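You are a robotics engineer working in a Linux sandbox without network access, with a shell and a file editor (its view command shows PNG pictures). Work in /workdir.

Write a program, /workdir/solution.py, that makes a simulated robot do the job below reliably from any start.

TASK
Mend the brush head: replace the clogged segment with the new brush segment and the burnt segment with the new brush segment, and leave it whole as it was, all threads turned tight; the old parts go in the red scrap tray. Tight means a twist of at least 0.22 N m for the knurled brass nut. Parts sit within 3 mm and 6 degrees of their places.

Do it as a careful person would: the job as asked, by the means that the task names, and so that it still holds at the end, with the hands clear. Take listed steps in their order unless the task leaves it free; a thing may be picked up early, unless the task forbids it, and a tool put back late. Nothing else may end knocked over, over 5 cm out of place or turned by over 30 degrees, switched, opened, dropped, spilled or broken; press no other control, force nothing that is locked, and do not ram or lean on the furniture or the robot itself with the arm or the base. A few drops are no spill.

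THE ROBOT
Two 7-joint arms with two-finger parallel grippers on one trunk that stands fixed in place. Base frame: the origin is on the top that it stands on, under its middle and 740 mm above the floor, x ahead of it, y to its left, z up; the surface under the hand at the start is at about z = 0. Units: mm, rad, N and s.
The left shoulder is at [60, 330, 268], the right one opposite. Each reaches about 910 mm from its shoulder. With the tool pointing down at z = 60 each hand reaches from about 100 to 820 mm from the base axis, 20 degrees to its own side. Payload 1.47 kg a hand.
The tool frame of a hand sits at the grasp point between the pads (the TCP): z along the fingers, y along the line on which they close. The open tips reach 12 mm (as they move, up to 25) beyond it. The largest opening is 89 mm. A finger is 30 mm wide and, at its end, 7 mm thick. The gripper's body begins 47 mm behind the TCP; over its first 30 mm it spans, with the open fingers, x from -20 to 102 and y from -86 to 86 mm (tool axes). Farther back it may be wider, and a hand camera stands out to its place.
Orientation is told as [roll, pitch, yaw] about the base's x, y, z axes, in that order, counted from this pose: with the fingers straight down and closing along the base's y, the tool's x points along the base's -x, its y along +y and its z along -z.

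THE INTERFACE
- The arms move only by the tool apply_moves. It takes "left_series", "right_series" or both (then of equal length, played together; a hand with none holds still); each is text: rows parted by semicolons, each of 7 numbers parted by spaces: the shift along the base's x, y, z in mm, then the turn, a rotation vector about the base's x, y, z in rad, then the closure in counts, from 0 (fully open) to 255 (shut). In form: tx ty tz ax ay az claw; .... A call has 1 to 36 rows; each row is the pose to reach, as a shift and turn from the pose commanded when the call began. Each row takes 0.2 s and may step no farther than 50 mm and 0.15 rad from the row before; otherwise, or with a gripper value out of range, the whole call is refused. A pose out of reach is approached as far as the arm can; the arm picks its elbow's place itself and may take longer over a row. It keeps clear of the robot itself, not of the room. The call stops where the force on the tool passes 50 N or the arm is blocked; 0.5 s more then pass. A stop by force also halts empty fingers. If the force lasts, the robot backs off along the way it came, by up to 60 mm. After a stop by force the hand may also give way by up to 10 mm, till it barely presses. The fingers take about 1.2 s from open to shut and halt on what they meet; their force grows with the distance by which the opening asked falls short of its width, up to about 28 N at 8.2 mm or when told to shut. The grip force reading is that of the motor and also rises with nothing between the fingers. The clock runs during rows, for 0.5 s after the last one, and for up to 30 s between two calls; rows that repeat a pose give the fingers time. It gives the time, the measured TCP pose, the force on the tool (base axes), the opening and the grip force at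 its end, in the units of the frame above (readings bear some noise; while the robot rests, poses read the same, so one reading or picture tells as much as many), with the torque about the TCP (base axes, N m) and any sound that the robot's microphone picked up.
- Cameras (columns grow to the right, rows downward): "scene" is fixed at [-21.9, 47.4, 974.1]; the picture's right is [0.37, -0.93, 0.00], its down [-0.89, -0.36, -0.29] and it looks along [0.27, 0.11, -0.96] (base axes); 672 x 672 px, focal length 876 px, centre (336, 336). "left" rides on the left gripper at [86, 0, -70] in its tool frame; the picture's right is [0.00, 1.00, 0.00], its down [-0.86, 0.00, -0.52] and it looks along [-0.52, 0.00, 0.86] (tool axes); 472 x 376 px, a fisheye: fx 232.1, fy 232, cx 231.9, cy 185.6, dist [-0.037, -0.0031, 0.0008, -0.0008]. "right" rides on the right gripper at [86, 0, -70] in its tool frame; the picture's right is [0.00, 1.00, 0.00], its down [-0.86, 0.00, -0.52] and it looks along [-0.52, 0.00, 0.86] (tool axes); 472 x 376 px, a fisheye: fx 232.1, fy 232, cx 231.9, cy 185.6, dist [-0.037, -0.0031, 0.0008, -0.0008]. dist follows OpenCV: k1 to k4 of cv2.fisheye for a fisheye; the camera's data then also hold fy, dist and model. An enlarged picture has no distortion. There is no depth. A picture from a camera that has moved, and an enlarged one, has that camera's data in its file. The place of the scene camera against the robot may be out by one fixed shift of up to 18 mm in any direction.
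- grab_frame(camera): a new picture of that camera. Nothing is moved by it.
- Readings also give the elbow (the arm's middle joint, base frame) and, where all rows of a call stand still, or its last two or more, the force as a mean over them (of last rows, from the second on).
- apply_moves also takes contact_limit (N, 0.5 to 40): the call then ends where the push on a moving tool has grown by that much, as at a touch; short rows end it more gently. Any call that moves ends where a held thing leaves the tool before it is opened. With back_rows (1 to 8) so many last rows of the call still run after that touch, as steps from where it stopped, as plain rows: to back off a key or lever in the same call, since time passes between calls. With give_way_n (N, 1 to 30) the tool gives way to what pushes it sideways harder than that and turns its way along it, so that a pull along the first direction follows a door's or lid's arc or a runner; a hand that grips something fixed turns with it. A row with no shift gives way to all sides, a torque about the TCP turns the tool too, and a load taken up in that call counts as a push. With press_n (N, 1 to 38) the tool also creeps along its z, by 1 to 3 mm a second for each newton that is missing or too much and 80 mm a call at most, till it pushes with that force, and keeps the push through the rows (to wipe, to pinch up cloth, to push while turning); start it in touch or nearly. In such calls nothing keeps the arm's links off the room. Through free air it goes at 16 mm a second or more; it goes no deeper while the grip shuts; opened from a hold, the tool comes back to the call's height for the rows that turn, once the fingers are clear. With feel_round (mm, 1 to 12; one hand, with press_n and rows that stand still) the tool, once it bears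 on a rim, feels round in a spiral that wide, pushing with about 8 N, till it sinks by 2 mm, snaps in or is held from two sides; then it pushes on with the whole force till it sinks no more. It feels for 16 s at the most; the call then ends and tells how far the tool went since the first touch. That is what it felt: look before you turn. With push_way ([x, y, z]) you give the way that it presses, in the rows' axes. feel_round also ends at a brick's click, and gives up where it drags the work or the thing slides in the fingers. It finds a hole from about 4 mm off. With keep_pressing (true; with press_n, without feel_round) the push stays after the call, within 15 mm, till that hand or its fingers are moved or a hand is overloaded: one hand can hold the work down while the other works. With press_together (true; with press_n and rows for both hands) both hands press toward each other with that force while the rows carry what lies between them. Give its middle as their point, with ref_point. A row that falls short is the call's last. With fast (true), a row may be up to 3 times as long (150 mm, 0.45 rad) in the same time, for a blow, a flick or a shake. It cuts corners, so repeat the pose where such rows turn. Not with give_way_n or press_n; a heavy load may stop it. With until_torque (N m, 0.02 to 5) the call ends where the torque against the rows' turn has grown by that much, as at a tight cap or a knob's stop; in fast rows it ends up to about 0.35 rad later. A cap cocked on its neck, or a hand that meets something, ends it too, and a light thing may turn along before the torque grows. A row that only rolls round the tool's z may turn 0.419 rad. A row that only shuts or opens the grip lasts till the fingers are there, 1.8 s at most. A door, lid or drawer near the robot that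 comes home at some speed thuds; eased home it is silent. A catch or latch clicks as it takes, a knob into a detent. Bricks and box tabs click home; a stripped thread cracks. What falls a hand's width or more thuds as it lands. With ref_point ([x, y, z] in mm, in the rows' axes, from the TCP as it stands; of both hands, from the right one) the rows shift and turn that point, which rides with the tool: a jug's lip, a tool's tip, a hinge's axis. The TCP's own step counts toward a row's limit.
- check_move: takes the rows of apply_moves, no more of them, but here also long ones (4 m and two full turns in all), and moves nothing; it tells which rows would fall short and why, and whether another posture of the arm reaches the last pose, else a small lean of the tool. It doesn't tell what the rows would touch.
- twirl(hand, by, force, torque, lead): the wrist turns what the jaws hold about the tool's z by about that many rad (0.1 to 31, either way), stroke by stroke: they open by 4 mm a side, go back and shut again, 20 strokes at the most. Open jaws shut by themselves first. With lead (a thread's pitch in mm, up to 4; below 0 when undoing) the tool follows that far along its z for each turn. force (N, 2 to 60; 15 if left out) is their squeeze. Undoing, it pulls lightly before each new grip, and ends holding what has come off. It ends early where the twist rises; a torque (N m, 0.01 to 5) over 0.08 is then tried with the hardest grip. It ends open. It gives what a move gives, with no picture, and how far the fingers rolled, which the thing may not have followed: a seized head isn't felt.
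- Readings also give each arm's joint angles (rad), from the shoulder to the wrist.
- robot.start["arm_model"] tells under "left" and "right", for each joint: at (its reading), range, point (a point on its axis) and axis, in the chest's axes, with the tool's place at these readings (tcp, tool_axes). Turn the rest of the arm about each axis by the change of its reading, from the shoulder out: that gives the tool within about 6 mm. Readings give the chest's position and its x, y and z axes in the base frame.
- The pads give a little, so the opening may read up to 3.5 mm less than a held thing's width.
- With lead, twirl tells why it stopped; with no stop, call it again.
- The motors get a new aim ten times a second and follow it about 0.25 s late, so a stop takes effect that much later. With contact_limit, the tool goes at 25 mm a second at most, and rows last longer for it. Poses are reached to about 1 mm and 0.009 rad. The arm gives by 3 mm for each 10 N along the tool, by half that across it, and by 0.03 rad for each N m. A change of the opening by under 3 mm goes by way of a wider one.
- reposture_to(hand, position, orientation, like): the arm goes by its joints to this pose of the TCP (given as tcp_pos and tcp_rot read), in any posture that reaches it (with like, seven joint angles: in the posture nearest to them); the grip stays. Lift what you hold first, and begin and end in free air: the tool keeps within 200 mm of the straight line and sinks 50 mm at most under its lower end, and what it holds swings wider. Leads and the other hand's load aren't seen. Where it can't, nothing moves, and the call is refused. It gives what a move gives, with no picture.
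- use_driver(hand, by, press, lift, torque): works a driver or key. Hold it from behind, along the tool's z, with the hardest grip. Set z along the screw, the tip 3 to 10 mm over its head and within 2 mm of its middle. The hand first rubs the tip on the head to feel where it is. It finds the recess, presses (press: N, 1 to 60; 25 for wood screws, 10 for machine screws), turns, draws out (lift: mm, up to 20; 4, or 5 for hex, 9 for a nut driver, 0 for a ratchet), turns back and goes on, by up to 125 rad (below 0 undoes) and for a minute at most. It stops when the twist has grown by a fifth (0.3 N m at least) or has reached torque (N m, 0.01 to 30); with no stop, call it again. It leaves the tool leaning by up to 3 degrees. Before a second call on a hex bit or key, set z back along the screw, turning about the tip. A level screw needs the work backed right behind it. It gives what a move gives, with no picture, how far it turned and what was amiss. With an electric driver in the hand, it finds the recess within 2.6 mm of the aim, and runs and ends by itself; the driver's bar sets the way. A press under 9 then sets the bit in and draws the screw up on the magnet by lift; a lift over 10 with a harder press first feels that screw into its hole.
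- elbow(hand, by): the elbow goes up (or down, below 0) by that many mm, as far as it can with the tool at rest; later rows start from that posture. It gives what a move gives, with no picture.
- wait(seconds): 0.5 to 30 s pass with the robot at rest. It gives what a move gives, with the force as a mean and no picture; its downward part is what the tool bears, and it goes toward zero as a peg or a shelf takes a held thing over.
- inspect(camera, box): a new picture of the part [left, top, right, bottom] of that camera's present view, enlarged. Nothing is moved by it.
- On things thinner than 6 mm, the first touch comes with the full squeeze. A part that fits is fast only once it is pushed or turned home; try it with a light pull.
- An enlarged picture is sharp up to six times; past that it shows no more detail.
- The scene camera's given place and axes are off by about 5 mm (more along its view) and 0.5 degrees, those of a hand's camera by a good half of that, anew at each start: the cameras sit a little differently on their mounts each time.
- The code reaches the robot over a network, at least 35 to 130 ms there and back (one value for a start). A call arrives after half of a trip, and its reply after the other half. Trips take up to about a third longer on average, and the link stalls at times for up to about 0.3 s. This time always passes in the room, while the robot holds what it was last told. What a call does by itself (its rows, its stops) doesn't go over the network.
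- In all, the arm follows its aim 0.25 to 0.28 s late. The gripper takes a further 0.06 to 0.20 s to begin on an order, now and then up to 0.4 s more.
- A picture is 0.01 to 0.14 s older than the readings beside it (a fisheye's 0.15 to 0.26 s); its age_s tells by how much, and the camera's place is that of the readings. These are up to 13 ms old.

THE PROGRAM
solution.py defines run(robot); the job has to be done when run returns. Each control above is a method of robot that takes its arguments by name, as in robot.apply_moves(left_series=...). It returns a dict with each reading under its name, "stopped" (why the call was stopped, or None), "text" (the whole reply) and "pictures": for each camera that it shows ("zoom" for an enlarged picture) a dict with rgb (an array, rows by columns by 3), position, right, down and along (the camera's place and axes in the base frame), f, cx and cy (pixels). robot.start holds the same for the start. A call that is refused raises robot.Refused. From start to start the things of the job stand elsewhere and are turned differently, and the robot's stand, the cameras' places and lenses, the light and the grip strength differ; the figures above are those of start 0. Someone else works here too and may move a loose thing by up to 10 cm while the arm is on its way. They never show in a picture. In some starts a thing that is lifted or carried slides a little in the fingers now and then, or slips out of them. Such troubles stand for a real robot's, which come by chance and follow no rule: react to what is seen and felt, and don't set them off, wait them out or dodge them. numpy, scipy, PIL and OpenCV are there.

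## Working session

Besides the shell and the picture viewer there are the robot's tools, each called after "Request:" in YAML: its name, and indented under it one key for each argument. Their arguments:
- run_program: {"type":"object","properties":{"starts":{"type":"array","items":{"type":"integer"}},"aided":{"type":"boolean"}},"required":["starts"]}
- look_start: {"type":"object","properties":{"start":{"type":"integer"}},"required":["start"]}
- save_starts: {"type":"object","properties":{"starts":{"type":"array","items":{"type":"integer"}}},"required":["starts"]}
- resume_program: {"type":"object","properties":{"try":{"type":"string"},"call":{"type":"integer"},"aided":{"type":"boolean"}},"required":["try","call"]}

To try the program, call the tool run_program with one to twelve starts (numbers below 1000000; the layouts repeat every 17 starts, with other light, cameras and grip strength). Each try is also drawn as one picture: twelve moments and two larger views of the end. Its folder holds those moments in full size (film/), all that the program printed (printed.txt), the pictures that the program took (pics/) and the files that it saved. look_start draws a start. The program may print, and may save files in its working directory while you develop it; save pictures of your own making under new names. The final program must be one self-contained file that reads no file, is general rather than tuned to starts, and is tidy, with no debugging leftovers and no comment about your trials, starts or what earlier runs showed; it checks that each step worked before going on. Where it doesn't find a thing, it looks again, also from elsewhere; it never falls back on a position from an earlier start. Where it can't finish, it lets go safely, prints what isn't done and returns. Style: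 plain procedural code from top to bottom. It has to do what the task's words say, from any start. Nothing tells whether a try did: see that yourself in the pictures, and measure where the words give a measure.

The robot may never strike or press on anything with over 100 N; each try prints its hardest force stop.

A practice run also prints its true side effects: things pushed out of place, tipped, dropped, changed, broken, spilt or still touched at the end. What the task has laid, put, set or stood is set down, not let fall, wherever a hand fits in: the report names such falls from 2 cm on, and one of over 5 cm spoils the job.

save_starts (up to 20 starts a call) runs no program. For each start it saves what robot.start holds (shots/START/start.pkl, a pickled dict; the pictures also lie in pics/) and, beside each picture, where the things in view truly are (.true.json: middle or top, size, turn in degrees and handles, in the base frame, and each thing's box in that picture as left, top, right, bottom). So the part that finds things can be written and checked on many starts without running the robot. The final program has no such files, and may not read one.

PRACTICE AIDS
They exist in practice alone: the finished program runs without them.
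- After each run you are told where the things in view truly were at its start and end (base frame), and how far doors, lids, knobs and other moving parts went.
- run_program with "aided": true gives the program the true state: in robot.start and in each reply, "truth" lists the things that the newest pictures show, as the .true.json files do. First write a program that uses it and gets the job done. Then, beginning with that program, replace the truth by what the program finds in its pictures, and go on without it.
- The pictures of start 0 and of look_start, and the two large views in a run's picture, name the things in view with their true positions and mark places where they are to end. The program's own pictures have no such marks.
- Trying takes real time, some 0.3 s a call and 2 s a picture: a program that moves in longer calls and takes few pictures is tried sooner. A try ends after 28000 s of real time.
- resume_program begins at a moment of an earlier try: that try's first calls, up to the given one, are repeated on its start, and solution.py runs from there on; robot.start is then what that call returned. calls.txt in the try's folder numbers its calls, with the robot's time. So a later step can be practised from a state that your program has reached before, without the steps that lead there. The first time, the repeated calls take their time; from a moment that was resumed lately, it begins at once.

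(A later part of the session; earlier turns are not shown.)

```bash
cd /workdir; cat dev/motion.py dev/plan.py
```

```text
# ---------------------------------------------------------------- moving the hand at work
SHOULDER = {"left": np.array([60.0, 330.0]), "right": np.array([60.0, -330.0])}
OTHER = {"left": "right", "right": "left"}
MIRROR = {"left": 1.0, "right": -1.0}
FULL_OPENING, NEAR_REACH, FAR_REACH, TRAVEL_HEIGHT, WRIST_RANGE = 89.0, 205.0, 695.0, 162.0, 2.5


def reading(name):
    return np.array(state["reply"][f"{state['hand']}_{name}"], float)


def measured():
    return np.r_[reading("tcp_pos"), reading("tcp_rot")]


def aim():
    return state["aim"][state["hand"]]


def set_aim(pose):
    state["aim"][state["hand"]] = np.array(pose, float)


def bearing(xy, hand=None):
    x, y = xy[:2] - SHOULDER[hand or state["hand"]]
    return np.arctan2(y, x)


def span(xy, hand=None):
    return gap(xy, SHOULDER[hand or state["hand"]])


def wrist(pose, hand=None):
    """The last joint's angle at a pose; 0 has the camera on the side away from the shoulder."""
    return wrap(pose[5] - bearing(pose, hand) + np.pi)


def with_wrist(xy, z, angle):
    return at(xy, z, bearing(xy) + np.pi + angle)


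def series(poses):
    rows, last = [], np.zeros(3)
    for pose in poses:
        turn = Rotation.from_matrix(turn_of(pose[3:]) @ turn_of(aim()[3:]).T).as_rotvec()
        axis = turn / max(np.linalg.norm(turn), 1e-9)
        last = turn + 2 * np.pi * round((last - turn) @ axis / (2 * np.pi)) * axis
        numbers = " ".join(f"{v:.4f}" for v in np.r_[pose[:3] - aim()[:3], last])
        rows.append(f"{numbers} {state['claw'][state['hand']]}")
    return {f"{state['hand']}_series": "; ".join(rows)}


def pause(seconds=0.5):
    state["reply"] = state["robot"].wait(seconds=seconds)


def play(poses, **options):
    """Send the hand through the poses; returns why it stopped early, or None."""
    while len(poses):
        origin, batch, poses = aim(), poses[:36], poses[36:]
        state["reply"] = state["robot"].apply_moves(**series(batch), **options)
        stop = state["reply"]["stopped"] or ("out of reach" if "out of reach" in state["reply"]["text"] else None)
        if stop and "contact_limit" in options:
            set_aim(at_height(origin, measured()[2]))
        else:
            set_aim(measured() if stop or "press_n" in options else batch[-1])
        if state["held"] and (reading("opening") < state["held"]["pinch"] - 8 or "left the" in (stop or "")):
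            name, state["held"] = state["held"]["name"], None
            raise Dropped(f"the {name} slipped out of the fingers")
        if stop:
            return stop
    return None


def path(start, goal, shares):
    """Poses between two poses, round the arm's own foot and within the wrist's range."""
    first, last = wrist(start), wrist(goal)
    if start is aim():
        joint = MIRROR[state["hand"]] * reading("joint angles")[6]
        first = joint + wrap(first - joint)
    if abs(last) > 2.9 and abs(wrap(last - first)) < 0.5:
        last = first + wrap(last - first)
    change = goal - start
    change[5] = last - first + wrap(bearing(goal) - bearing(start))
    nearest = min(span(start), span(goal), 300.0)
    poses = [start + share * change for share in shares]
    for pose in poses:
        pose[:2] = SHOULDER[state["hand"]] + unit(bearing(pose)) * max(span(pose), nearest)
    return poses


def move(goal, step=22.0):
    """An eased move through free air."""
    for _ in range(2):
        rates = 30 * np.diff(path(aim(), goal, np.linspace(0, 1, 31)), axis=0)
        count = 3 + int(max(np.linalg.norm(rates[:, :3], axis=1).max() / step, np.linalg.norm(rates[0, 3:]) / 0.075))
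        s = np.minimum(np.arange(1, count + 2) / count, 1)
        stop = play(path(aim(), goal, s ** 3 * (10 - 15 * s + 6 * s * s)))
        if stop is None:
            drift = measured() - aim()
            return set_aim(aim() + 0.25 * np.r_[drift[:3], wrap(drift[3:])])
        if stop != "out of reach":
            raise Trouble(f"the {state['hand']} hand was stopped on its way: {stop}")
    raise OutOfReach(f"the {state['hand']} hand cannot reach where it has to go")


def move_z(z, step=22.0):
    move(at_height(aim(), z), step)


def rise():
    """Leave the way the hand came, up to the height at which it travels."""
    while state["way_out"]:
        move(state["way_out"].pop())
    if aim()[2] < TRAVEL_HEIGHT - 3:
        move_z(TRAVEL_HEIGHT, 14.0)


def climb(z):
    """Go high up, drawing the arm in if it is stretched or has the other one over it."""
    rise()
    if aim()[2] < z - 3:
        far, near = (np.r_[SHOULDER[state["hand"]] + unit(bearing(aim())) * min(span(aim()), radius), z, aim()[3:]]
                     for radius in (500, 300))
        for waypoint in [far] if reachable([far]) else [at_height(near, aim()[2]), near]:
            move(waypoint)


def settle(goal, tolerance=0.8):
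    """Nudge the hand until it reads the place asked for, unless something is in its way."""
    for _ in range(8):
        error = goal[:3] - measured()[:3]
        if np.linalg.norm(error * [1, 1, 0.8]) < tolerance or np.linalg.norm(reading("ft_force")) > 8:
            break
        play([aim() + np.r_[0.6 * error, 0, 0, 0]])


def feel(z, limit=4.0, slow=np.inf):
    """Go straight up or down to z, slowly over the last `slow` mm; True if a touch ended the move."""
    way, left, poses = np.sign(z - aim()[2]), abs(z - aim()[2]), []
    while left > 0:
        left = max(0.0, left - (2.0 if left <= slow else 5.0))
        poses.append(at_height(aim(), z - way * left))
    return bool(play(poses, contact_limit=limit))


def feel_round():
    """Slide the held part about under a light push until it sinks in."""
    play([aim()] * 3, press_n=10, feel_round=4)
    play([aim() + [0, 0, 2, 0, 0, 0]] * 2)


def jaws(opening):
    claw = int(round(255 * (1 - opening / FULL_OPENING)))
    if claw != state["claw"][state["hand"]]:
        state["claw"][state["hand"]] = claw
        play([aim()] * 2)


def reachable(goals):
    poses, start = [], aim()
    for goal in goals:
        poses += path(start, goal, np.linspace(0, 1, 8)[1:])
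        start = poses[-1]
    return "fall short" not in state["robot"].check_move(**series(poses))["text"]


def swing(direction, radius, z, joint=0.0):
    """Go by the joints to a pose with the elbow straight above the arm's line."""
    hand = state["hand"]
    like = [-MIRROR[hand] * direction, -0.3, 0.0, 1.9, 0.0, 1.6, MIRROR[hand] * joint]
    goal = at(SHOULDER[hand] + radius * unit(direction), z, wrap(joint + direction - np.pi))
    state["reply"] = state["robot"].reposture_to(
        hand=hand, position=goal[:3].tolist(), orientation=goal[3:].tolist(), like=like)
    set_aim(measured() if state["reply"]["stopped"] else goal)
    if state["reply"]["stopped"]:
        raise Trouble(f"the {hand} arm was stopped on its way: {state['reply']['stopped']}")


def take_turn(hand):
    """Draw the other arm out of the way and bring this one over the bench."""
    head = state["head"]
    state["hand"] = OTHER[hand]
    climb(400)
    if span(head) < 290:
        swing(MIRROR[state["hand"]] * 2.77, 450, 400)
    else:
        swing(bearing(head), 220, 540, MIRROR[state["hand"]] * 1.5)
    state["hand"] = hand
    climb(400)
    swing(bearing(head), np.clip(span(head) - 60, 280, 500), 420, -np.pi / 2)


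def use(hand):
    if state["hand"] != hand:
        take_turn(hand)


# ---------------------------------------------------------------- room to work in
MAP_HALF, MAP_STEP = 560.0, 4.0
# Points of the hand, and how far each has to stay from the other arm's axis.
HAND_OUTLINE = np.array([[0, 86, 47], [0, -86, 47], [-102, 0, 47], [0, 0, 47], [0, 0, 270]])
ARM_MARGINS = np.array([52, 52, 52, 123, 123])


def cells(points):
    return (points[..., :2] - state["map_centre"] + MAP_HALF) / MAP_STEP


def map_bench(pictures):
    """Note for each place how far it is from the edge of the bare mat; the things of the job count as mat."""
    state["map_centre"] = state["head"][:2].copy()
    mat = np.max([sample(picture["maps"]["mat"], plan_view(picture, state["head"], 0, MAP_HALF, MAP_STEP)[1])
                  for picture in pictures], axis=0)
    shapes = [placed(ring(125, 0), state["head"]), placed(brick(-108, 108, -88, 88, 0), state["tray"])]
    shapes += [placed(ring(140, 0), at(shoulder, 0)) for shoulder in SHOULDER.values()]
    shapes += [placed(ring(48, 0), part["pose"]) for part in state["parts"] if part["place"] == "bench"]
    for shape in shapes:
        cv2.fillConvexPoly(mat, cv2.convexHull(np.round(cells(shape)).astype(np.int32)), 1.0)
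    bare = cv2.medianBlur(mat, 3) > 0.4
    state["margin"] = MAP_STEP * (distance_transform_edt(bare) - distance_transform_edt(~bare))


def on_mat(points):
    """How far inside the bare mat these places lie; less than 0 off it."""
    x, y = np.clip(np.round(cells(points)).astype(int), 0, len(state["margin"]) - 1).T
    return state["margin"][y, x]


def prism(solid, pose, is_round):
    """An upright prism round the solid: its middle and yaw, its radius or half length and width, and its top."""
    corners = placed(solid, np.r_[0, 0, 0, pose[3:5], 0])
    low, high = corners.min(axis=0), corners.max(axis=0)
    middle = placed((low + high) / 2, at(pose, 0, pose[5]))
    return at(middle, 0, pose[5]), (high - low)[:1 if is_round else 2] / 2, pose[2] + high[2]


def obstacles(ignore=None):
    """What stands on the bench, as prisms."""
    walls = [brick(-85, 85, y, y + 8, TRAY_TOP) for y in (-65, 57)] + [brick(x, x + 8, -65, 65, TRAY_TOP) for x in (-85, 77)]
    return ([prism(solid, state["head"], True) for solid in (PLATTER, STUD)]
            + [prism(solid, state["tray"], False) for solid in walls]
            + [prism(solid, part["pose"], part["round"] and upright(part)) for part in state["parts"]
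               if part is not ignore and part["place"] != "hand" for solid, _ in part["pieces"]])


def room(points, things):
    """Each point's distance from the nearest thing. What is not mat counts as a steep hill, as the leaflet is one."""
    distance = 0.8 * (on_mat(points) + points[:, 2] / 1.4)
    for middle, size, top in things:
        offset = points[:, :2] - middle[:2]
        if len(size) == 1:
            side = np.linalg.norm(offset, axis=1) - size[0]
        else:
            side = np.max(np.abs(offset @ np.c_[unit(middle[5]), unit(middle[5] + np.pi / 2)]) - size, axis=1)
        distance = np.minimum(distance, np.maximum(side, points[:, 2] - top))
    return distance


def clearance(pose, opening, things):
    return room(placed(hand_points(opening), pose), things).min()


def low_approaches(pose, opening, things, part):
    """Beside the other arm the wrist only fits low down, so the hand comes to a part aslant from farther out."""
    other, low, routes = OTHER[state["hand"]], at_height(pose, pose[2] + 60), []
    if part and part["place"] != "hand" and span(pose, other) < 230:
        points = np.r_[placed(hand_points(opening), pose), placed(corners_of(part), part["pose"])] - pose[:3]
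        for turn in (0, -0.6, 0.6, -1.2, 1.2):
            stage = np.r_[pose[:2] + 110 * unit(bearing(pose, other) + turn), TRAVEL_HEIGHT, pose[3:]]
            if all(room(points + between[:3], things).min() > 4 for between in np.linspace(stage, low, 12)):
                routes.append([stage, low])
    return routes[:2]


def go_over(pose, low_routes=()):
    """Go to the spot over the pose, straight or by way of the head, if the arm can go on to the pose from there."""
    hover = at_height(pose, max(pose[2], TRAVEL_HEIGHT))
    middle = [np.r_[state["head"][:2], max(aim()[2], hover[2]), end[3:]] for end in (aim(), hover)]
    for route in ([hover], [*middle, hover], *low_routes):
        if reachable([*route, pose]):
            for waypoint in route:
                move(waypoint)
            state["way_out"] = [] if route[-1] is hover else route
            return True
    return False


def go_to_best(options, opening, part=None):
    """Of the options (cost, pose, what for), go over the cheapest that has room and is in reach; returns it."""
    things, ranked = obstacles(part), []
    for cost, pose, purpose in options:
        free, turn = clearance(pose, opening, things), abs(wrist(pose))
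        if free > -3 and NEAR_REACH < span(pose) < FAR_REACH:
            cost += 6 * np.exp(-free / 2.5) + 1.5 * (turn > WRIST_RANGE) + 0.05 * (turn + abs(wrist(pose) - wrist(aim())))
            beside_arm = [span(point, OTHER[state["hand"]]) for point in placed(HAND_OUTLINE, pose)]
            ranked.append((cost + 0.6 * max(0, *(ARM_MARGINS - beside_arm)), pose, purpose))
    rise()
    for _ in range(min(len(ranked), 24)):
        _, pose, purpose = min(ranked, key=lambda option: option[0])
        if go_over(pose, low_approaches(pose, opening, things, part)):
            return pose, purpose
        # What is much like a pose out of reach is tried later.
        ranked = [(cost + 1.5 * (gap(other, pose) < 40 and np.abs(wrap(other[3:] - pose[3:])).max() < 0.1), other, what)
                  for cost, other, what in ranked if other is not pose]
    return None, None


def go_over_head(pose):
    rise()
    if not go_over(pose):
        take_turn(state["hand"])
        if not go_over(pose):
            raise OutOfReach("the hand cannot reach its place on the head")


def go_to_view(xy, z, turn=0.0):
    """Bring the camera to where it looks down on xy: low down past the head, high up from the side `turn` asks for."""
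    options = []
    for back, yaw in product((0, 70, 140), aim()[5] + np.arange(8) * np.pi / 4):
        pose, cost = at(xy[:2] - back * unit(yaw), z, yaw), abs(wrap(yaw - aim()[5] - turn))
        if z < 200:
            sight = xy[:2] - (back + 86) * unit(yaw) * BRISTLE_TOP / (z + 70)
            options.append((cost + back / 100 + 0.1 * max(0, 118 - gap(sight, state["head"])), pose, None))
        elif gap(pose, state["aim"][OTHER[state["hand"]]]) > 250:
            options.append((cost + abs(back - 70) / 100, pose, None))
    return go_to_best(options, FULL_OPENING)[0] is not None


def free_spots(part, hands):
    """Bare places on the mat for the part, in easy reach of these hands, near the head; as (cost, place)."""
    ticks = np.arange(-400, 401, 8.0)
    grid = np.dstack(np.meshgrid(ticks, ticks)).reshape(-1, 2) + state["head"][:2]
    free = room(np.c_[grid, np.zeros(len(grid))], [*obstacles(part), (state["tray"], [85, 65], TRAY_TOP)])
    score = 1000 - np.linalg.norm(grid - state["head"][:2], axis=1)
    score -= 6 * np.maximum(0, part["radius"] + 48 - free) + 1000 * (free < part["radius"] + 14)
    for hand, shoulder in SHOULDER.items():
        reach = np.linalg.norm(grid - shoulder, axis=1)
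        score -= 3 * (np.maximum(0, 280 - reach) + (hand in hands) * np.maximum(0, reach - 600))
    spots = []
    while score.max() > 0 and len(spots) < 8:
        spots.append((-score.max() / 100, grid[score.argmax()]))
        score[np.linalg.norm(grid - spots[-1][1], axis=1) < 50] = 0
    return spots
```

```bash
cd /workdir; cat dev/vision.py dev/find.py
```

```text
# ---------------------------------------------------------------- pictures
COLOURS = ("mat", "red", "orange", "brass", "blue", "grey", "dark")


def ramp(values, low, high):
    return np.clip((values - low) / (high - low), 0.0, 1.0)


def colour_maps(rgb):
    """How much each pixel looks like each material (0 to 1), and plain shades to find edges in."""
    r, g, b = np.moveaxis(rgb.astype(np.float32), 2, 0)
    smooth = cv2.GaussianBlur(rgb.astype(np.float32), (0, 0), 1.0)
    hue, _, value = np.moveaxis(cv2.cvtColor(smooth, cv2.COLOR_RGB2HSV), 2, 0)
    hue = (hue + 60) % 360 - 60
    strength = (value - smooth.min(axis=2)) / (value + 12)

    def band(low, high, least):
        return ramp(hue, low - 3, low + 3) * ramp(-hue, -high - 3, -high + 3) * ramp(strength, least - 0.06, least + 0.06)

    level = np.percentile(value, 75)
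    maps = {"mat": band(70, 160, 0.11) * ramp(value, 0.2 * level, 0.32 * level), "red": band(-20, 7, 0.33),
            "orange": band(9, 31, 0.4), "brass": band(31, 58, 0.36), "blue": band(205, 250, 0.33)}
    maps["grey"] = np.clip(1 - sum(maps.values()), 0, 1)
    maps["dark"] = maps["grey"] * ramp(-value, -1.0 * level, -0.75 * level)
    maps.update(seen=np.ones_like(value), value=value, brightness=np.sqrt(b + g) / 10,
                darkness=-np.sqrt(r + g + b) / 12, blueness=(b - r) / (b + r + 30), redness=2 * (r - g) / (r + g + 30))
    return maps


def paint(image, picture, solid, value):
    cv2.fillConvexPoly(image, cv2.convexHull(project(picture, solid).astype(np.int32)), float(value))


def masked(picture, solids):
    """The picture with what these solids hide counted as unseen."""
    maps, seen = dict(picture["maps"]), np.ones_like(picture["maps"]["seen"])
    for solid in solids:
        paint(seen, picture, solid, 0)
    for name in (*COLOURS, "seen"):
        maps[name] = maps[name] * seen
    return {**picture, "maps": maps}


def prepared(picture, hand=None, load=()):
    """The picture with its colour maps; a hand's picture without its own fingers and their load."""
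    picture = {**picture, "hand": hand, "maps": colour_maps(picture["rgb"])}
    if hand is None:
        return picture
    pose = np.r_[state["reply"][f"{hand}_tcp_pos"], state["reply"][f"{hand}_tcp_rot"]]
    picture["tool"] = turn_of(pose[3:])
    return masked(picture, [placed(solid, pose) for solid in [*finger_solids(state["reply"][f"{hand}_opening"]), *load]])


def photo(camera=None):
    camera, part = camera or state["hand"], state["held"]
    picture = state["robot"].grab_frame(camera=camera)["pictures"][camera]
    load = [placed(solid, pose_of(np.linalg.inv(part["grip"]))) for solid, _ in part["pieces"]] if part else []
    return prepared(picture, None if camera == "scene" else camera, load)


def close_up(point, radius):
    """An enlarged picture by the hand at work that shows about `radius` mm round the point."""
    hand = state["hand"]
    lens = {**state["robot"].start["pictures"][hand], "hand": None}
    then = np.r_[state["robot"].start[f"{hand}_tcp_pos"], state["robot"].start[f"{hand}_tcp_rot"]]
    point = (frame(then) @ np.linalg.inv(frame(measured())) @ np.r_[point[:3], 1])[:3]
    half = int(np.clip(lens["f"] * np.arctan(radius / np.linalg.norm(point - lens["position"])), 45, 130))
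    size = np.array(lens["rgb"].shape[1::-1])
    x, y = np.clip(project(lens, point), half, size - half).astype(int).tolist()
    reply = state["robot"].inspect(camera=hand, box=[x - half, y - half, x + half, y + half])
    return prepared(reply["pictures"]["zoom"], hand)


def camera_of(picture, mount=None):
    """The camera's place and axes, corrected by how it really sits on the hand."""
    position, axes = picture["position"], np.array([picture[k] for k in ("right", "down", "along")])
    if picture["hand"] is None:
        return position, axes
    mount = state["mount"][picture["hand"]] if mount is None else mount
    turn = Rotation.from_rotvec(picture["tool"] @ mount[3:]).as_matrix()
    return position + picture["tool"] @ mount[:3], axes @ turn.T


def project(picture, points, mount=None):
    position, axes = camera_of(picture, mount)
    local = (np.asarray(points, float) - position) @ axes.T
    side = np.maximum(np.hypot(local[..., 0], local[..., 1]), 1e-9)
    angle = np.arctan2(side, local[..., 2])
    if picture.get("model") == "fisheye":
        radius = angle * (1 + sum(k * angle ** (2 * n + 2) for n, k in enumerate(picture["dist"])))
    else:
        radius = np.tan(np.minimum(angle, 1.45))
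    focal = np.array([picture["f"], picture.get("fy", picture["f"])])
    pixels = local[..., :2] * (radius / side)[..., None] * focal + [picture["cx"], picture["cy"]]
    return np.where(angle[..., None] < 1.4, pixels, -1e4)


def sample(image, pixels):
    pixels = np.asarray(pixels, np.float32) - 0.5
    return cv2.remap(image, pixels[..., 0], pixels[..., 1], cv2.INTER_LINEAR, borderValue=0)


def edges_of(picture, solid, shade, colour, pose, reach, mount=None):
    """Look for a convex solid's outline within reach (mm) of where the pose puts it.

    Returns the solid's points on the outline, the pixels found, the normals and the weights."""
    corners = project(picture, placed(solid, pose), mount)
    hull = cv2.convexHull(corners.astype(np.float32), returnPoints=False).ravel()
    loop = np.r_[hull, hull[0]]
    length = np.r_[0, np.cumsum(np.linalg.norm(np.diff(corners[loop], axis=0), axis=1))]
    stations = np.linspace(0, length[-1], 100, endpoint=False) + length[-1] / 200
    side = np.searchsorted(length, stations) - 1
    points = np.stack([np.interp(stations, length, solid[loop, k]) for k in range(3)], axis=1)
    pixels = project(picture, placed(points, pose), mount)
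    along = corners[loop[side + 1]] - corners[loop[side]]
    along /= np.linalg.norm(along, axis=1, keepdims=True)
    normals = along[:, ::-1] * [1, -1]
    normals *= np.sign(np.sum(normals * (pixels - corners[hull].mean(axis=0))))
    reach *= picture["f"] / np.linalg.norm(pose[:3] - picture["position"])
    offsets = np.arange(-reach - 2, reach + 2.01, 0.25)
    lines = pixels[:, None] + offsets[:, None] * normals[:, None]
    profile = sum(sample(picture["maps"][shade], lines + k * along[:, None]) for k in (-1.5, 0, 1.5)) / 3
    fall = -gaussian_filter1d(profile, 3.5, axis=1, order=1, mode="nearest")
    best = np.argmax(fall * np.exp(-0.5 * (offsets / reach) ** 2), axis=1)
    rows = np.arange(len(best))
    for _ in range(3):
        best = np.clip(best, 1, len(offsets) - 2)
        best = best + np.sign(fall[rows, best + 1] - fall[rows, best - 1]).astype(int) * (
            np.maximum(fall[rows, best + 1], fall[rows, best - 1]) > fall[rows, best])
    size = np.array(picture["rgb"].shape[1::-1])
    inside = np.all((lines > 2) & (lines < size - 2), axis=(1, 2)) & (np.abs(offsets[best]) < reach + 1)
    weights = ramp(fall[rows, best], 0.002, 0.012) * inside * sample(picture["maps"]["seen"], lines).min(axis=1)
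    pixels = pixels + offsets[best, None] * normals
    return points, pixels, normals, weights * sample(picture["maps"][colour], (pixels - 3.5 * normals)[None])[0]


def fit_edges(pictures, model, pose, free, reaches, mount=None):
    """Refine the free ones of the pose's six numbers (and the mount, if given) on the model's outlines.

    The model lists (solid, shade, colour). Returns the pose, the mount and the share of edges that agree."""
    def unpack(x):
        moved = np.array(pose, float)
        moved[free] = x[:len(free)]
        return moved, (None if mount is None else x[len(free):])

    def misses(x, found):
        moved, sitting = unpack(x)
        return np.concatenate([weights * np.sum((project(picture, placed(points, moved), sitting) - pixels) * normals, axis=1)
                               for picture, points, pixels, normals, weights in found])

    def cost(x, found, scale):
        prior = [] if mount is None else x[len(free):] / [3, 3, 3, 0.005, 0.005, 0.005]
        return np.r_[scale * np.arctan(misses(x, found) / scale), prior]

    x = np.r_[np.array(pose, float)[free], [] if mount is None else mount]
    for reach in reaches:
        moved, sitting = unpack(x)
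        found = [(picture, *edges_of(picture, *piece, moved, reach, sitting)) for picture in pictures for piece in model]
        x = least_squares(cost, x, args=(found, max(0.8, reach)), x_scale="jac", max_nfev=12).x
    weights = np.concatenate([item[4] for item in found])
    agree = np.mean((np.abs(misses(x, found)) < weights) & (weights > 0.2))
    return *unpack(x), agree


def plan_view(picture, centre, z, half, step=1.0):
    """For a square of the level plane at height z (rows along y), where each point lies in the picture."""
    ticks = np.arange(-half, half + step / 2, step)
    x, y = np.meshgrid(centre[0] + ticks, centre[1] + ticks)
    return np.dstack([x, y]), project(picture, np.dstack([x, y, np.full_like(x, z)]))


def disc_mean(image, radius):
    ticks = np.arange(-int(radius), int(radius) + 1)
    kernel = (np.hypot(*np.meshgrid(ticks, ticks)) <= radius).astype(np.float32)
    return cv2.filter2D(image, -1, kernel / kernel.sum(), borderType=cv2.BORDER_CONSTANT)


def peaks(score, grid, least, apart):
    """The best places of a score, best first, each at least `apart` mm from the others."""
    found, score = [], score.copy()
    while score.max() > least and len(found) < 40:
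        near = np.linalg.norm(grid - grid.reshape(-1, 2)[score.argmax()], axis=2) < apart
        found.append(grid[near & (score > 0.9 * score.max())].mean(axis=0))
        score[near] = 0
    return found


def blobs(picture, colour, radius, z, centre, reach, fill=0.5):
    """Places within reach of the centre where a patch of this colour and radius has mat or tray round it."""
    step = 3.0
    grid, pixels = plan_view(picture, centre, z, reach + radius + 40, step)
    shade = sample(picture["maps"][colour], pixels)
    ground = sample(picture["maps"]["mat"] + picture["maps"]["red"] * (colour != "red"), pixels)
    inner, outer = disc_mean(shade, 0.8 * radius / step), disc_mean(shade, (radius + 40) / step)
    score = (inner - outer) * (inner > fill) * (disc_mean(ground, (radius + 40) / step) > 0.12)
    return peaks(score * (np.abs(grid - centre[:2]).max(axis=2) < reach), grid, fill / 2, 2 * radius)


def match(picture, pieces, xy, turns, slack=16, mirrors=0.0):
    """The resting pose near xy whose outline and colours fit the picture best, and how well (1 at best).

    Also returns, for each of the turns, its score followed by its best pose."""
    corners = np.concatenate([solid for solid, _ in pieces])
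    eye = camera_of(picture)[0]
    z = 0.5 * corners[:, 2].max()
    size = int(np.linalg.norm(corners - [0, 0, z], axis=1).max() * 1.5) + 6
    _, pixels = plan_view(picture, xy, z, size + slack)
    view = {name: sample(picture["maps"][name], pixels) for name in (*COLOURS, "seen")}
    evidence = {colour: 1.3 * view[colour] - 0.3 * view["seen"] - 0.7 * view["mat"] for _, colour in pieces}
    best, fits = (-np.inf,), []
    for turn in turns:
        turned = placed(corners, np.r_[0, 0, 0, turn])
        middle = (turned.min(axis=0) + turned.max(axis=0))[:2] / 2
        pose = np.r_[xy - middle, -turned[:, 2].min() if any(turn[:2]) else 0.0, turn]
        masks = {colour: np.zeros((2 * size + 1,) * 2, np.float32) for colour in evidence}
        for solid, colour in sorted(pieces, key=lambda piece: placed(piece[0], pose)[:, 2].mean()):
            points = placed(solid, pose)
            rays = points[points[:, 2] >= mirrors * points[:, 2].max() - 0.01] - eye
            flat = eye[:2] + rays[:, :2] * (z - eye[2]) / rays[:, 2:] - xy + size
            hull = cv2.convexHull(np.round(flat * 16).astype(np.int32))
            for name, mask in masks.items():
                cv2.fillConvexPoly(mask, hull, float(name == colour), shift=4)
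        score = sum(cv2.matchTemplate(evidence[name], mask, cv2.TM_CCORR) for name, mask in masks.items())
        _, top, _, (x, y) = cv2.minMaxLoc(score)
        pose[:2] += [x - slack, y - slack]
        fits.append([top, *pose])
        if top > best[0]:
            best = (top, pose, sum(masks.values()), x, y)
    top, pose, body, x, y = best
    halo = cv2.dilate(body, np.ones((13, 13))) > cv2.dilate(body, np.ones((5, 5)))
    spill = view[pieces[0][1]][y:y + len(body), x:x + len(body)][halo].mean()
    return pose, top / body.sum() - spill, np.array(fits)


# ---------------------------------------------------------------- finding things
YAWS = np.arange(48) * np.pi / 24
ATTITUDES = [(0, 0), (np.pi / 2, 0), (-np.pi / 2, 0), (0, 1.56), (0, -1.83), (np.pi, 0)]


def find_head(pictures):
    """The middle of the blue disc that has orange bristles round it, or None."""
    best, place = 0.25, None
    for picture in pictures:
        grid, low = plan_view(picture, (300, 0), 58, 600, 4.0)
        _, high = plan_view(picture, (300, 0), 85, 600, 4.0)
        blue, orange = sample(picture["maps"]["blue"], low), sample(picture["maps"]["orange"], high)
        score = (disc_mean(blue, 48 / 4) - disc_mean(blue, 110 / 4)) * (disc_mean(orange, 88 / 4) > 0.08)
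        if score.max() > best:
            best, place = score.max(), peaks(score, grid, 0.25, 100)[0]
    return place


def bristle_tops(picture, name, yaws):
    """The mean of a colour map over the bristles' tops at these places round the head."""
    patch = np.array([[POCKET_RADIUS + x, y, BRISTLE_TOP - 3] for x in range(-10, 11, 4) for y in range(-10, 11, 4)])
    return np.array([sample(picture["maps"][name], project(picture, placed(patch, at(state["head"], 0, yaw)))[None]).mean()
                     for yaw in yaws])


def name_segments(pictures):
    """Find how the head is turned; returns what each pocket holds (clogged bristles are grey, burnt ones black)."""
    yaws = np.arange(120) * np.pi / 60
    orange = sum(bristle_tops(picture, "orange", yaws) for picture in pictures)
    state["head"][5] = np.angle(np.sum(orange * np.exp(6j * yaws))) / 6
    yaws = state["head"][5] + np.arange(6) * np.pi / 3
    orange, value = (np.mean([bristle_tops(picture, name, yaws) for picture in pictures], axis=0)
                     for name in ("orange", "value"))
    worn = sorted(np.flatnonzero(orange < 0.3), key=lambda index: value[index])
    if len(worn) != 2:
        raise Trouble(f"{len(worn)} worn segments were seen on the head instead of two")
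    names = dict(zip(worn, ("burnt segment", "clogged segment")))
    return [names.get(index, "good segment") for index in range(6)]


def find_tray(picture, near, reach):
    """The tray's pose, or None."""
    turns = [(0, 0, yaw) for yaw in np.arange(60) * np.pi / 60]
    for xy in blobs(picture, "red", 60, 25, near, reach)[:3]:
        pose, quality, _ = match(picture, [(TRAY, "red")], xy, turns, 40)
        if quality > 0.33:
            return pose
    return None


def turns_of(part):
    """The ways in which a loose part may lie."""
    if part["round"]:
        return [(0, 0, 0)] + [(np.pi / 2, 0, yaw) for yaw in YAWS[:24] if part["fallen"] and is_small(part)]
    return [(*attitude, yaw) for attitude in (ATTITUDES if part["fallen"] else ATTITUDES[:1]) for yaw in YAWS]


def match_part(part, picture, xy):
    """As match, for a part that is seen at xy and lies on the bench, or on the disc that was laid aside."""
    floor, eye = 0.0, picture["position"]
    for other in state["parts"]:
        if other is not part and other["name"] == "clamp disc" and other["place"] == "bench":
            for radius, _, top in (solid.max(axis=0) for solid, _ in other["pieces"]):
                floor = top if gap(xy + (eye[:2] - xy) * top / eye[2], other["pose"]) < radius else floor
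    pose, quality, fits = match({**picture, "position": eye - [0, 0, floor]}, part["pieces"],
                                xy + (eye[:2] - xy) * floor / eye[2], turns_of(part), mirrors=part["mirrors"])
    pose[2] += floor
    fits[:, 3] += floor
    return pose, quality, fits


def sightings(part, picture, near, reach, close=False):
    """What looks like the part and is not the head or another known thing, as (quality, pose, fits), best first.

    In a close picture a round part that lies flat is also judged, and placed, by its outline."""
    picture, colour = masked(picture, [placed(WHOLE_HEAD, state["head"])]), part["pieces"][0][1]
    radius, z = (part["radius"], 0.7 * part["top"]) if part["round"] else (17, 32)
    taken = [(other["pose"], 28) for other in state["parts"] if other is not part and other["place"] in ("bench", "tray")
             and (other["pieces"][0][1] == colour or colour == "grey" and not other["round"])]
    taken += [(state["head"], 84), *((shoulder, 80) for shoulder in SHOULDER.values())]
    places = [xy for xy in blobs(picture, colour, radius, z, near, reach, 0.5 - 0.4 * part["mirrors"] * part["fallen"])
              if on_mat(xy) > -10 and all(gap(xy, place) > size for place, size in taken)]
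    found = []
    for xy in sorted(places, key=lambda xy: gap(xy, near))[:8]:
        pose, quality, fits = match_part(part, picture, xy)
        quality += 0.28 * part["mirrors"] * any(pose[3:5])
        if close and part["round"]:
            flat, _, agree = fit_edges([picture], [part["outline"]], fits[0, 1:], [0, 1], (7, 4, 2, 1))
            if agree > 0.7 or not any(pose[3:5]):
                pose, quality, fits[:, 1:] = flat, (quality + agree) / 2, flat
        if quality > (0.45 if close else 0.35):
            found.append((quality, pose, fits))
    return sorted(found, key=lambda sighting: gap(sighting[1], near) / 400 - sighting[0])


def locate(part, picture, near, reach):
    """Find a loose part in the picture within reach of a place, and note its pose."""
    found = sightings(part, picture, near, reach, close=True)
    if not found:
        return False
    _, pose, fits = found[0]
    stayed = gap(middle_of(part, pose), middle_of(part, part["pose"])) < 13
    part["scores"] = fits[:, 0] + stayed * part["scores"]
    pose = fits[part["scores"].argmax(), 1:]
    if part["worn"] and not any(pose[3:5]):
        # All of one colour, it hardly shows toe from heel, so it keeps the way round that it had.
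        pose[5] = part["pose"][5] + wrap(2 * (pose[5] - part["pose"][5])) / 2
    part["pose"] = pose
    return True


def strange(part, picture):
    """Where the picture shows the part's colour on the head, although the head without it has another there."""
    colour = "dark" if part["worn"] else part["pieces"][0][1]
    alike = ("grey", "dark") if colour in ("grey", "dark") else (colour,)
    solids = [(placed(solid, other["pose"]), shade) for other in state["parts"] if other["place"] == "head"
              for solid, shade in other["pieces"]] + [(placed(STUD, state["head"]), "grey")]
    expected = np.ones_like(picture["maps"]["seen"])
    paint(expected, picture, placed(PLATTER, state["head"]), colour == "grey")
    for solid, shade in sorted(solids, key=lambda piece: piece[0][:, 2].max()):
        paint(expected, picture, solid, shade in alike)
    return picture["maps"][colour] * (1 - cv2.dilate(expected, np.ones((5, 5))))


def ringed(picture, pixels):
    """For each place of a plan view in mm steps, how much of a washer's two edges shows round it."""
    down, across = np.gradient(cv2.GaussianBlur(sample(picture["maps"]["brightness"], pixels), (0, 0), 0.7))
    field = (across + 1j * down) ** 2 / (across ** 2 + down ** 2 + 0.015 ** 2)
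    offset = np.arange(-16, 17) + 1j * np.arange(-16, 17)[:, None]
    weight = sum(np.exp(-((np.abs(offset) - radius) / 0.7) ** 2) for radius in (6.5, 14))
    kernel = weight / weight.sum() * np.exp(2j * np.angle(offset))
    return cv2.filter2D(field.real, -1, kernel.real) + cv2.filter2D(field.imag, -1, kernel.imag)


def find_on_head(part, pictures):
    """The middle of a part that lies on the head, from where pictures from three sides agree on it; or None."""
    views, radius = [strange(part, picture) for picture in pictures], 0.9 * part["radius"] if part["round"] else 16
    points, scores = [], []
    for z in np.arange(PLATTER_TOP + 3, BRISTLE_TOP + min(part["radius"], 25), 2.0):
        planes = [plan_view(picture, state["head"], z, 135) for picture in pictures]
        shades = np.sort([sample(view, pixels) for view, (_, pixels) in zip(views, planes)], axis=0)
        score = disc_mean(0.3 * shades[0] + 0.7 * shades[1], radius)
        if part["name"] == "washer":
            rings = np.sort([ringed(picture, plan_view(picture, state["head"], z + 4, 135)[1]) for picture in pictures], axis=0)
            score = np.maximum(score, 0.37 * (rings[1] + rings[2]))
        near = np.linalg.norm(planes[0][0] - state["head"][:2], axis=2) < PLATTER_RADIUS
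        scores.append(score[near])
        points.append(np.c_[planes[0][0][near], np.full(near.sum(), z)])
    points, scores = np.concatenate(points), np.concatenate(scores)
    best = (scores > 0.93 * scores.max()) & (np.linalg.norm(points - points[scores.argmax()], axis=1) < 40)
    return points[best].mean(axis=0) if scores.max() > 0.4 else None
```

```bash
cd /workdir; cat dev/debug.py dev/drops.py dev/exp3.py dev/off.py dev/sum.sh dev/lg.sh dev/t3.py; ls runs 2>/dev/null | tail -5; ls
```

```text
# ================================================================ DEBUG (development only)
import pickle, traceback, time as _time
_log = open('log.txt', 'w'); _D = {'depth': 0, 'n': 0, 'truth': None}
def R1(x, n=1): return np.round(np.array(x, float), n).tolist()
def fmt(v):
    if isinstance(v, dict): return v.get('name') or ('pic' if 'rgb' in v else 'dict')
    if isinstance(v, np.ndarray) and v.size == 6: return '[%.1f %.1f %.1f | %.2f %.2f %.2f]' % tuple(v)
    if isinstance(v, np.ndarray) and v.size < 6: return str(R1(v))
    if isinstance(v, np.ndarray): return 'arr'
    if isinstance(v, (float, np.floating)): return '%.2f' % v
    if isinstance(v, (list, tuple)): return '(' + ', '.join(fmt(x) for x in v) + ')' if len(v) < 7 else 'list%d' % len(v)
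    if callable(v): return getattr(v, '__name__', 'fn')
    return str(v)
def log(*a):
    _log.write('%5.0f %s%s\n' % (state['reply']['time'], ' ' * _D['depth'], ' '.join(fmt(x) for x in a))); _log.flush()
def _wrap(name, enter=True, extra=None):
    f = globals()[name]
    def g(*a, **k):
        if enter: log('>', name, *a); _D['depth'] += 1
        try: r = f(*a, **k)
        except Exception as e:
            if enter: _D['depth'] -= 1
            log('!', name, type(e).__name__, str(e)[:200]); raise
        if enter: _D['depth'] -= 1
        if not enter: log(name, *(extra(a, r) if extra else [*a, '->', r]))
        elif r is not None or extra: log('<', name, r, *(extra(a, r) if extra else []))
        return r
    g.__name__ = name; globals()[name] = g
def _truth(name, near):
    key = {'brass nut': 'nut', 'washer': 'washer', 'clamp disc': 'disc', 'tray': 'tray'}.get(name, 'segment')
    T = [t for t in (_D['truth'] or []) if key in t['name'] and 'centre' in t]
    if not T: return ''
    t = min(T, key=lambda t: gap(t['centre'], near)); c = np.array(t['centre'][:2]); yaw = np.radians(t.get('yaw', 0))
    if key == 'segment': c = c + 6 * unit(yaw)
    return 'TRUE-err %s z%.1f dyaw %.1f' % (R1(near[:2] - c), t['centre'][2], np.degrees(wrap(near[5] - yaw)))
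for _n in ('take_turn', 'survey', 'search', 'pick_from_bench', 'pick_from_head', 'lay_aside', 'scrap', 'seat_segment', 'put_on_stud', 'undo_nut',
           'start_nut', 'tighten_nut', 'lower', 'measure_pockets', 'check_segments', 'sits', 'look_on_head', 'clear_way', 'follow_tray', 'stand_back', 'centre_over_stud', 'go_after', 'pick_astray'): _wrap(_n)
_wrap('feel', False, lambda a, r: [*a, '->', r, 'z', measured()[2], 'F', reading('ft_force'), 'op', float(reading('opening'))])
_wrap('feel_round', False, lambda a, r: [measured()])
_wrap('close_on', False, lambda a, r: [a[0], r, 'op', float(reading('opening')), measured(), 'wrist', wrist(measured())])
_wrap('let_go', False, lambda a, r: [*a])
_wrap('locate', False, lambda a, r: [a[0], r, a[0]['pose'], _truth(a[0]['name'], a[0]['pose'])])
_wrap('sightings', False, lambda a, r: ['match', [(s[0], s[1]) for s in r]])
_wrap('find_tray', False, lambda a, r: [r, _truth('tray', r) if r is not None else ''])
_wrap('fit_edges', False, lambda a, r: [a[1][0][1], a[2], '->', r[0], 'agree', r[2], '' if r[1] is None else R1(r[1], 3)])
_wrap('go_to_best', False, lambda a, r: [len(a[0]), '->', r[0], '' if r[0] is None else 'wrist %.1f span %.0f' % (wrist(r[0]), span(r[0]))])
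_wrap('turn_nut', False, lambda a, r: [a[1], '->', str(r)[:80], 'z', a[0]['pose'][2], 'tq', float(reading('wrist_torque')[2]), 'F', reading('ft_force'), 'wrist', wrist(aim())])
_wrap('twist', False, lambda a, r: [r, 'wrist', wrist(aim()), _nut_yaw()])
def _nut_yaw():
    if 'truth' not in state['robot'].start: return ''
    r = state['robot'].r.inspect(camera=state['hand'], box=[212, 210, 252, 250])
    return [t['yaw'] for t in r['truth'] if 'nut' in t['name']]
_wrap('name_segments', False, lambda a, r: [r, state['head']])
_wrap('find_on_head', False, lambda a, r: [a[0], r, _truth(a[0]['name'], np.r_[r, 0, 0, 0]) if r is not None else [(t['name'], t['centre']) for t in _D['truth'] or [] if a[0]['name'].split()[-1] in t['name']]])
_wrap('find_head', False, lambda a, r: [r])
class _Proxy:
    def __init__(s, r): s.r = r; s.start = r.start; s.Refused = r.Refused
    def __getattr__(s, name):
        def call(**k):
            try: r = getattr(s.r, name)(**k)
            except s.r.Refused as e:
                log('REFUSED', name, str(e)[:300]); raise
            if name in ('grab_frame', 'inspect'):
                _D['n'] += 1; _D['truth'] = r.get('truth'); h = k['camera'] if k['camera'] != 'scene' else state['hand']
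                tag = next((f.name for f in traceback.extract_stack()[::-1] if f.name not in ('call', 'photo', 'close_up', 'g', '<listcomp>', 'look_at_head')), '')
                log('pic', _D['n'], tag); q = state['reply']
                pickle.dump(dict(pic=list(r['pictures'].values())[0], hand=h, pose=np.r_[q[h + '_tcp_pos'], q[h + '_tcp_rot']], op=q[h + '_opening'], truth=r.get('truth'),
                                 mount=state['mount'], head=state.get('head'), tray=state.get('tray'), parts=state['parts'], state={k: v for k, v in state.items() if k not in ('robot', 'reply')}), open('s%03d_%s.pkl' % (_D['n'], tag), 'wb'))
            elif name == 'check_move':
                if 'fall short' in r['text']: log('check_move:', __import__('re').sub(r'(, \d+)+(, \d+)', r'..\2', r['text'])[:130].replace('\n', '|'))
            else:
                t = r['text']; head = t[:t.find('time:')] if 'time:' in t else t[:200]
                if r['stopped'] and not ('changed by as much' in r['stopped'] or 'torque grew' in r['stopped']) or 'feel_round' in k or 'sound' in t.lower() or 'out of reach' in t or 'heard' in t:
                    log('REPLY', name, {a: b for a, b in k.items() if 'series' not in a}.__repr__(), 'stopped=', r['stopped'], '|', ' / '.join(l for l in t.split('\n') if not l.startswith(('left', 'right', 'chest', 'time', 'stopped in')))[:420])
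            return r
        return call
def restore(path, **more):
    import glob
    d = pickle.load(open(glob.glob('/workdir/runs/' + path + '*')[0], 'rb')); aims = state['aim']
    if 'state' in d: state.update(d['state'])
    else: state.update(head=d['head'], tray=d['tray'], mount=d['mount'], parts=d['parts'], hand=d['hand'], main=d['hand'], map_centre=d['head'][:2], margin=np.full((281, 281), 200.0))
    state['aim'] = aims; state.update(more)
    state['claw'] = {h: int(round(255 * (1 - state['reply'][h + '_opening'] / 89))) for h in SHOULDER}
    if state['held']: state['claw'][state['hand']] = 255
    return {p['name'] + str(sum(q['name'] == p['name'] for q in state['parts'][:i]) or ''): p for i, p in enumerate(state['parts'])}
_run = run
def run(robot):
    try: _run(_Proxy(robot))
    except Exception:
        _log.write(traceback.format_exc()); _log.flush(); raise
    print('sim time %.0f' % state['reply']['time'])
# ---- dev only: lets go of parts at random moments of their way, to exercise the recovery
import os, re
_m = re.search(r'start(\d+)', os.getcwd()); _S = int(_m[1]) if _m else 0
_rng = np.random.default_rng(_S); _C = {'at': None, 'n': {}}
_ODDS = {} if _S < 5000 else {'washer': (1, 0.5, 1, 0.5)} if _S < 6000 else {'washer': (0,), 'brass nut': (0.35, 0.35), 'clamp disc': (0.25, 0.25), 'good segment': (0.25, 0.25), 'clogged segment': (0.25,), 'burnt segment': (0.25,)}
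_close_on, _play = close_on, play
def close_on(part, grip):
    r = _close_on(part, grip); _C['at'] = None; _C['fresh'] = r
    return r
def play(poses, **options):
    part = state['held']
    if part and part['place'] == 'hand' and 'press_n' not in options and 'until_torque' not in options:
        if _C.get('fresh'):
            _C['fresh'] = False; k = _C['n'][part['name']] = _C['n'].get(part['name'], -1) + 1; odds = _ODDS.get(part['name'], ())
            if k < len(odds) and _rng.random() < odds[k]: _C['at'] = int(_rng.uniform(4, 16) if _rng.random() < 0.4 else _rng.uniform(14, 48))
        if _C['at'] is not None:
            if _C['at'] >= len(poses): _C['at'] -= len(poses)
            else:
                k, _C['at'] = _C['at'], None
                if _play(poses[:k + 1], **options): return 'stopped'
                log('FORCED DROP', part, aim(), 'r', gap(aim(), state['head'])); state['held'] = None; jaws(part['pinch'] + 5)
                raise Dropped('dev drop')
    return _play(poses, **options)
def mend(to_do):
    P=restore('026_start55/s018'); d=P['clamp disc']; state['held']=None
    xy=np.array([206.9,70.5]); yaw=aim()[5]
    for op in (52,45):
        jaws(op); move(at(xy,45,yaw)); feel(22,3,30); move_z(45)
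    move_z(90); move(at(xy+[-20,-110],90,yaw))
    for op in (52,39,28):
        jaws(op); move_z(36); feel(15,3,30); move_z(45)
def stand_back(): pass
import sys,glob,pickle,time
sys.path.insert(0,'/workdir/dev')
from pk import montage
exec(open('/workdir/dev/clean.py').read())
state.update(empty=[],way_out=[],mount={'left':np.zeros(6),'right':np.zeros(6)},parts=[],held=None)
np.set_printoptions(precision=2,suppress=True,linewidth=160)
R='/workdir/runs/'
def load(f):
    d=pickle.load(open(f,'rb')); h=d['hand'] if d['pic']['rgb'].shape[0]!=672 else None
    state['reply']={f'{h}_tcp_pos':d['pose'][:3],f'{h}_tcp_rot':d['pose'][3:],f'{h}_opening':d['op']}
    if 'mount' in d: state['mount']=d['mount']
    if d.get('head') is not None: state['head']=d['head']
    p=prepared(d['pic'],h); p.update(tcp=d['pose'],truth=d.get('truth') or [],file=f,op=d['op']); return p
def L(run,n): return load(glob.glob(R+f'{run}/s{n:03d}*')[0])
def tr(p,name): return [t for t in p['truth'] if name in t['name'] and 'centre' in t]
def draw(p,model,pose,S=2,mount=None,found=True):
    im=cv2.resize(p['rgb'],None,fx=S,fy=S,interpolation=cv2.INTER_CUBIC)
    for piece in model:
        c=cv2.convexHull(project(p,placed(piece[0],pose),mount).astype(np.float32))
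        cv2.polylines(im,[np.round((c*S-.5)*16).astype(np.int32)],True,(0,255,255),1,cv2.LINE_AA,4)
        if found and len(piece)==3:
            pts,pix,n,w=edges_of(p,*piece,pose,1.5,mount)
            for a,b in zip(pix,w):
                if b>0.2: cv2.circle(im,tuple(np.round(a*S-.5).astype(int)),1,(255,0,255),-1)
    return im
def classes(p):
    m=p['maps']; col=dict(mat=(0,120,0),red=(255,0,0),orange=(255,130,0),brass=(255,255,0),blue=(0,0,255),dark=(60,60,60))
    im=sum(m[k][...,None]*np.array(v) for k,v in col.items())+(m['grey']-m['dark'])[...,None]*220
    return np.clip(im,0,255).astype(np.uint8)
#!/bin/sh
# sum.sh batch: the unusual lines of each run's log
for r in /workdir/runs/$1_start*; do echo "== $(basename $r)"; grep -E "FORCED|^ *[0-9]+ ! |find_on_head|close_on.*False|locate.*False|> pick_astray|feel .* 5.00 8 -> True|feel_round \[|go_to_best.*None|Error|< (seat_segment|put_on_stud|start_nut) False|1.57 0.00.*TRUE|force on the tool passed" $r/log.txt | sed 's/| -\?0.00 -\?0.00/|/g' | cut -c1-${W:-130} | head -${N:-14}; done
#!/bin/sh
# lg.sh run [from time] [to time]
awk -v a=${2:-0} -v b=${3:-99999} '$1>=a && $1<=b' /workdir/runs/$1/log.txt | grep -vE " pic |< lower|< lay_aside|match|> lower" | sed 's/| 0.00 0.00/|/g; s/| -0.00 0.00/|/g; s/| 0.00 -0.00/|/g; s/| -0.00 -0.00/|/g' | cut -c1-${W:-200}
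# offline regression of locate on saved pictures
exec(open('/workdir/dev/off.py').read())
from multiprocessing import Pool
def one(f):
    d=pickle.load(open(f,'rb'))
    if 'state' not in d or d['pic'].get('model')=='fisheye' and 'scrap' not in f: return []
    state.update(d['state']); p=load(f); out=[]
    for q in state['parts']: q.update(KINDS[q['name']])
    for part in state['parts']:
        if part['place'] not in ('bench',): continue
        key={'brass nut':'nut','washer':'washer','clamp disc':'disc','good segment':'brush segment'}.get(part['name'],part['name'])
        if gap(part['pose'],d['pose'])>(25 if 'pick' in f else 145) or ('pick' not in f and part['known']): continue
        T=[t for t in tr(p,key) if t['centre'][2]<45 and gap(t['centre'],part['pose'])<110]
        t=min(T,key=lambda t:gap(t['centre'],part['pose'])) if T else None
        part['scores']=0.0; near=part['pose']
        ok=locate(part,p,near,70 if 'pick' in f else 120)
        c=placed((corners_of(part).min(0)+corners_of(part).max(0))/2,part['pose'])
        out.append((f.split('/')[-2]+'/'+f.split('/')[-1][:9],part['name'],ok,None if t is None else np.round(c-t['centre'],1) if ok else np.array(t['centre'])))
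    return out
fs=[f for run in sorted(glob.glob(R+sys.argv[1]+'*')) for f in sorted(glob.glob(run+'/s*.pkl')) if any(t in f for t in ('search','look_closely','pick_from_bench'))]
with Pool(2) as P: res=[x for r in P.map(one,fs) for x in r]
good=[r for r in res if (r[2] and r[3] is not None and np.abs(r[3]).max()<3.5) or (not r[2] and r[3] is None)]
print(len(good),'of',len(res))
for n in KINDS:
    e=np.array([r[3] for r in good if r[1]==n and r[2]])
    if len(e): print(n,len(e),'rms',np.sqrt((e**2).mean(0)))
for r in res:
    if not any(r is g for g in good): print(*r)
030_start5018
030_start5019
030_start5020
030_start5021
030_start5022
dev
pics
runs
shots
solution.py
start0
summ.py
```

```bash
cd /workdir; cat dev/pk.py; ls runs/030_start5022/*.pkl | sed -n 40,70p | xargs -n1 basename | tr '\n' ' '; grep -l "brass nut" runs/0[23]*/log.txt | wc -l; grep -hE "locate brass nut True.*(1.57|3.14) 0.00" runs/0[123]*/log.txt | head; du -sh runs; df -h /workdir | tail -1; nproc
```

```text
import sys,pickle,glob,os,numpy as np
from PIL import Image, ImageDraw
def montage(ims,labels,cols,W=0):
    ims=[Image.fromarray(np.asarray(i,np.uint8)) for i in ims]
    if W: ims=[i.resize((W,int(i.height*W/i.width)),Image.LANCZOS) for i in ims]
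    w=max(i.width for i in ims); h=max(i.height for i in ims)
    m=Image.new('RGB',(w*cols,h*((len(ims)+cols-1)//cols)))
    for k,(i,l) in enumerate(zip(ims,labels)):
        ImageDraw.Draw(i).text((3,3),l,fill=(255,255,0)); m.paste(i,(w*(k%cols),h*(k//cols)))
    return m
if __name__=='__main__':
    out,cols=sys.argv[1],int(sys.argv[2]); fs=sys.argv[3:]
    montage([pickle.load(open(f,'rb'))['pic']['rgb'] for f in fs],[f.split('/')[-2][:3]+' '+os.path.basename(f)[:-4] for f in fs],cols,int(os.environ.get('W',0))).save(out)
s040_sits.pkl s041_pick_from_bench.pkl s042_sits.pkl s043_pick_from_bench.pkl s044_look_on_head.pkl s045_look_on_head.pkl s046_look_on_head.pkl s047_look_closely.pkl s048_pick_from_bench.pkl s049_pick_from_bench.pkl s050_pick_from_bench.pkl s051_centre_over_stud.pkl s052_centre_over_stud.pkl s053_centre_over_stud.pkl s054_pick_from_bench.pkl s055_centre_over_stud.pkl s056_centre_over_stud.pkl s057_centre_over_stud.pkl s058_pick_from_bench.pkl s059_look_on_head.pkl s060_look_on_head.pkl s061_look_on_head.pkl s062_look_closely.pkl s063_pick_from_bench.pkl s064_centre_over_stud.pkl s065_centre_over_stud.pkl s066_centre_over_stud.pkl s067_pick_from_bench.pkl s068_centre_over_stud.pkl s069_centre_over_stud.pkl s070_centre_over_stud.pkl 80
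  723   locate brass nut True [542.8 57.0 17.0 | 1.57 0.00 0.52] TRUE-err [-7.2, 9.0] z17.0 dyaw 155.0
  727   locate brass nut True [540.1 53.3 17.0 | 1.57 0.00 1.05] TRUE-err [-9.9, 5.3] z17.0 dyaw -175.0
  297  locate brass nut True [262.5 108.8 21.7 | 1.57 0.00 1.44] TRUE-err [-15.5, 0.8] z15.0 dyaw 122.5
  342  locate brass nut True [262.5 108.8 21.7 | 1.57 0.00 1.44] TRUE-err [-15.5, 0.8] z15.0 dyaw 122.5
  387  locate brass nut True [262.5 109.1 21.7 | 1.57 0.00 1.44] TRUE-err [-15.5, 1.1] z15.0 dyaw 122.5
  432  locate brass nut True [262.8 108.8 21.7 | 1.57 0.00 1.44] TRUE-err [-15.2, 0.8] z15.0 dyaw 122.5
  477  locate brass nut True [262.9 109.0 21.7 | 1.57 0.00 1.44] TRUE-err [-15.1, 1.0] z15.0 dyaw 122.5
  843   locate brass nut True [342.6 -292.8 21.7 | 1.57 0.00 2.75] TRUE-err [-2.4, -10.8] z16.0 dyaw 88.5
  883  locate brass nut True [342.6 -294.6 21.7 | 1.57 0.00 2.75] TRUE-err [-2.4, -12.6] z16.0 dyaw 88.5
  924  locate brass nut True [342.5 -294.5 21.7 | 1.57 0.00 2.75] TRUE-err [-2.5, -12.5] z16.0 dyaw 88.5
3.8G	runs
/dev/vda        252G  5.2G   76G   7% /
2
```

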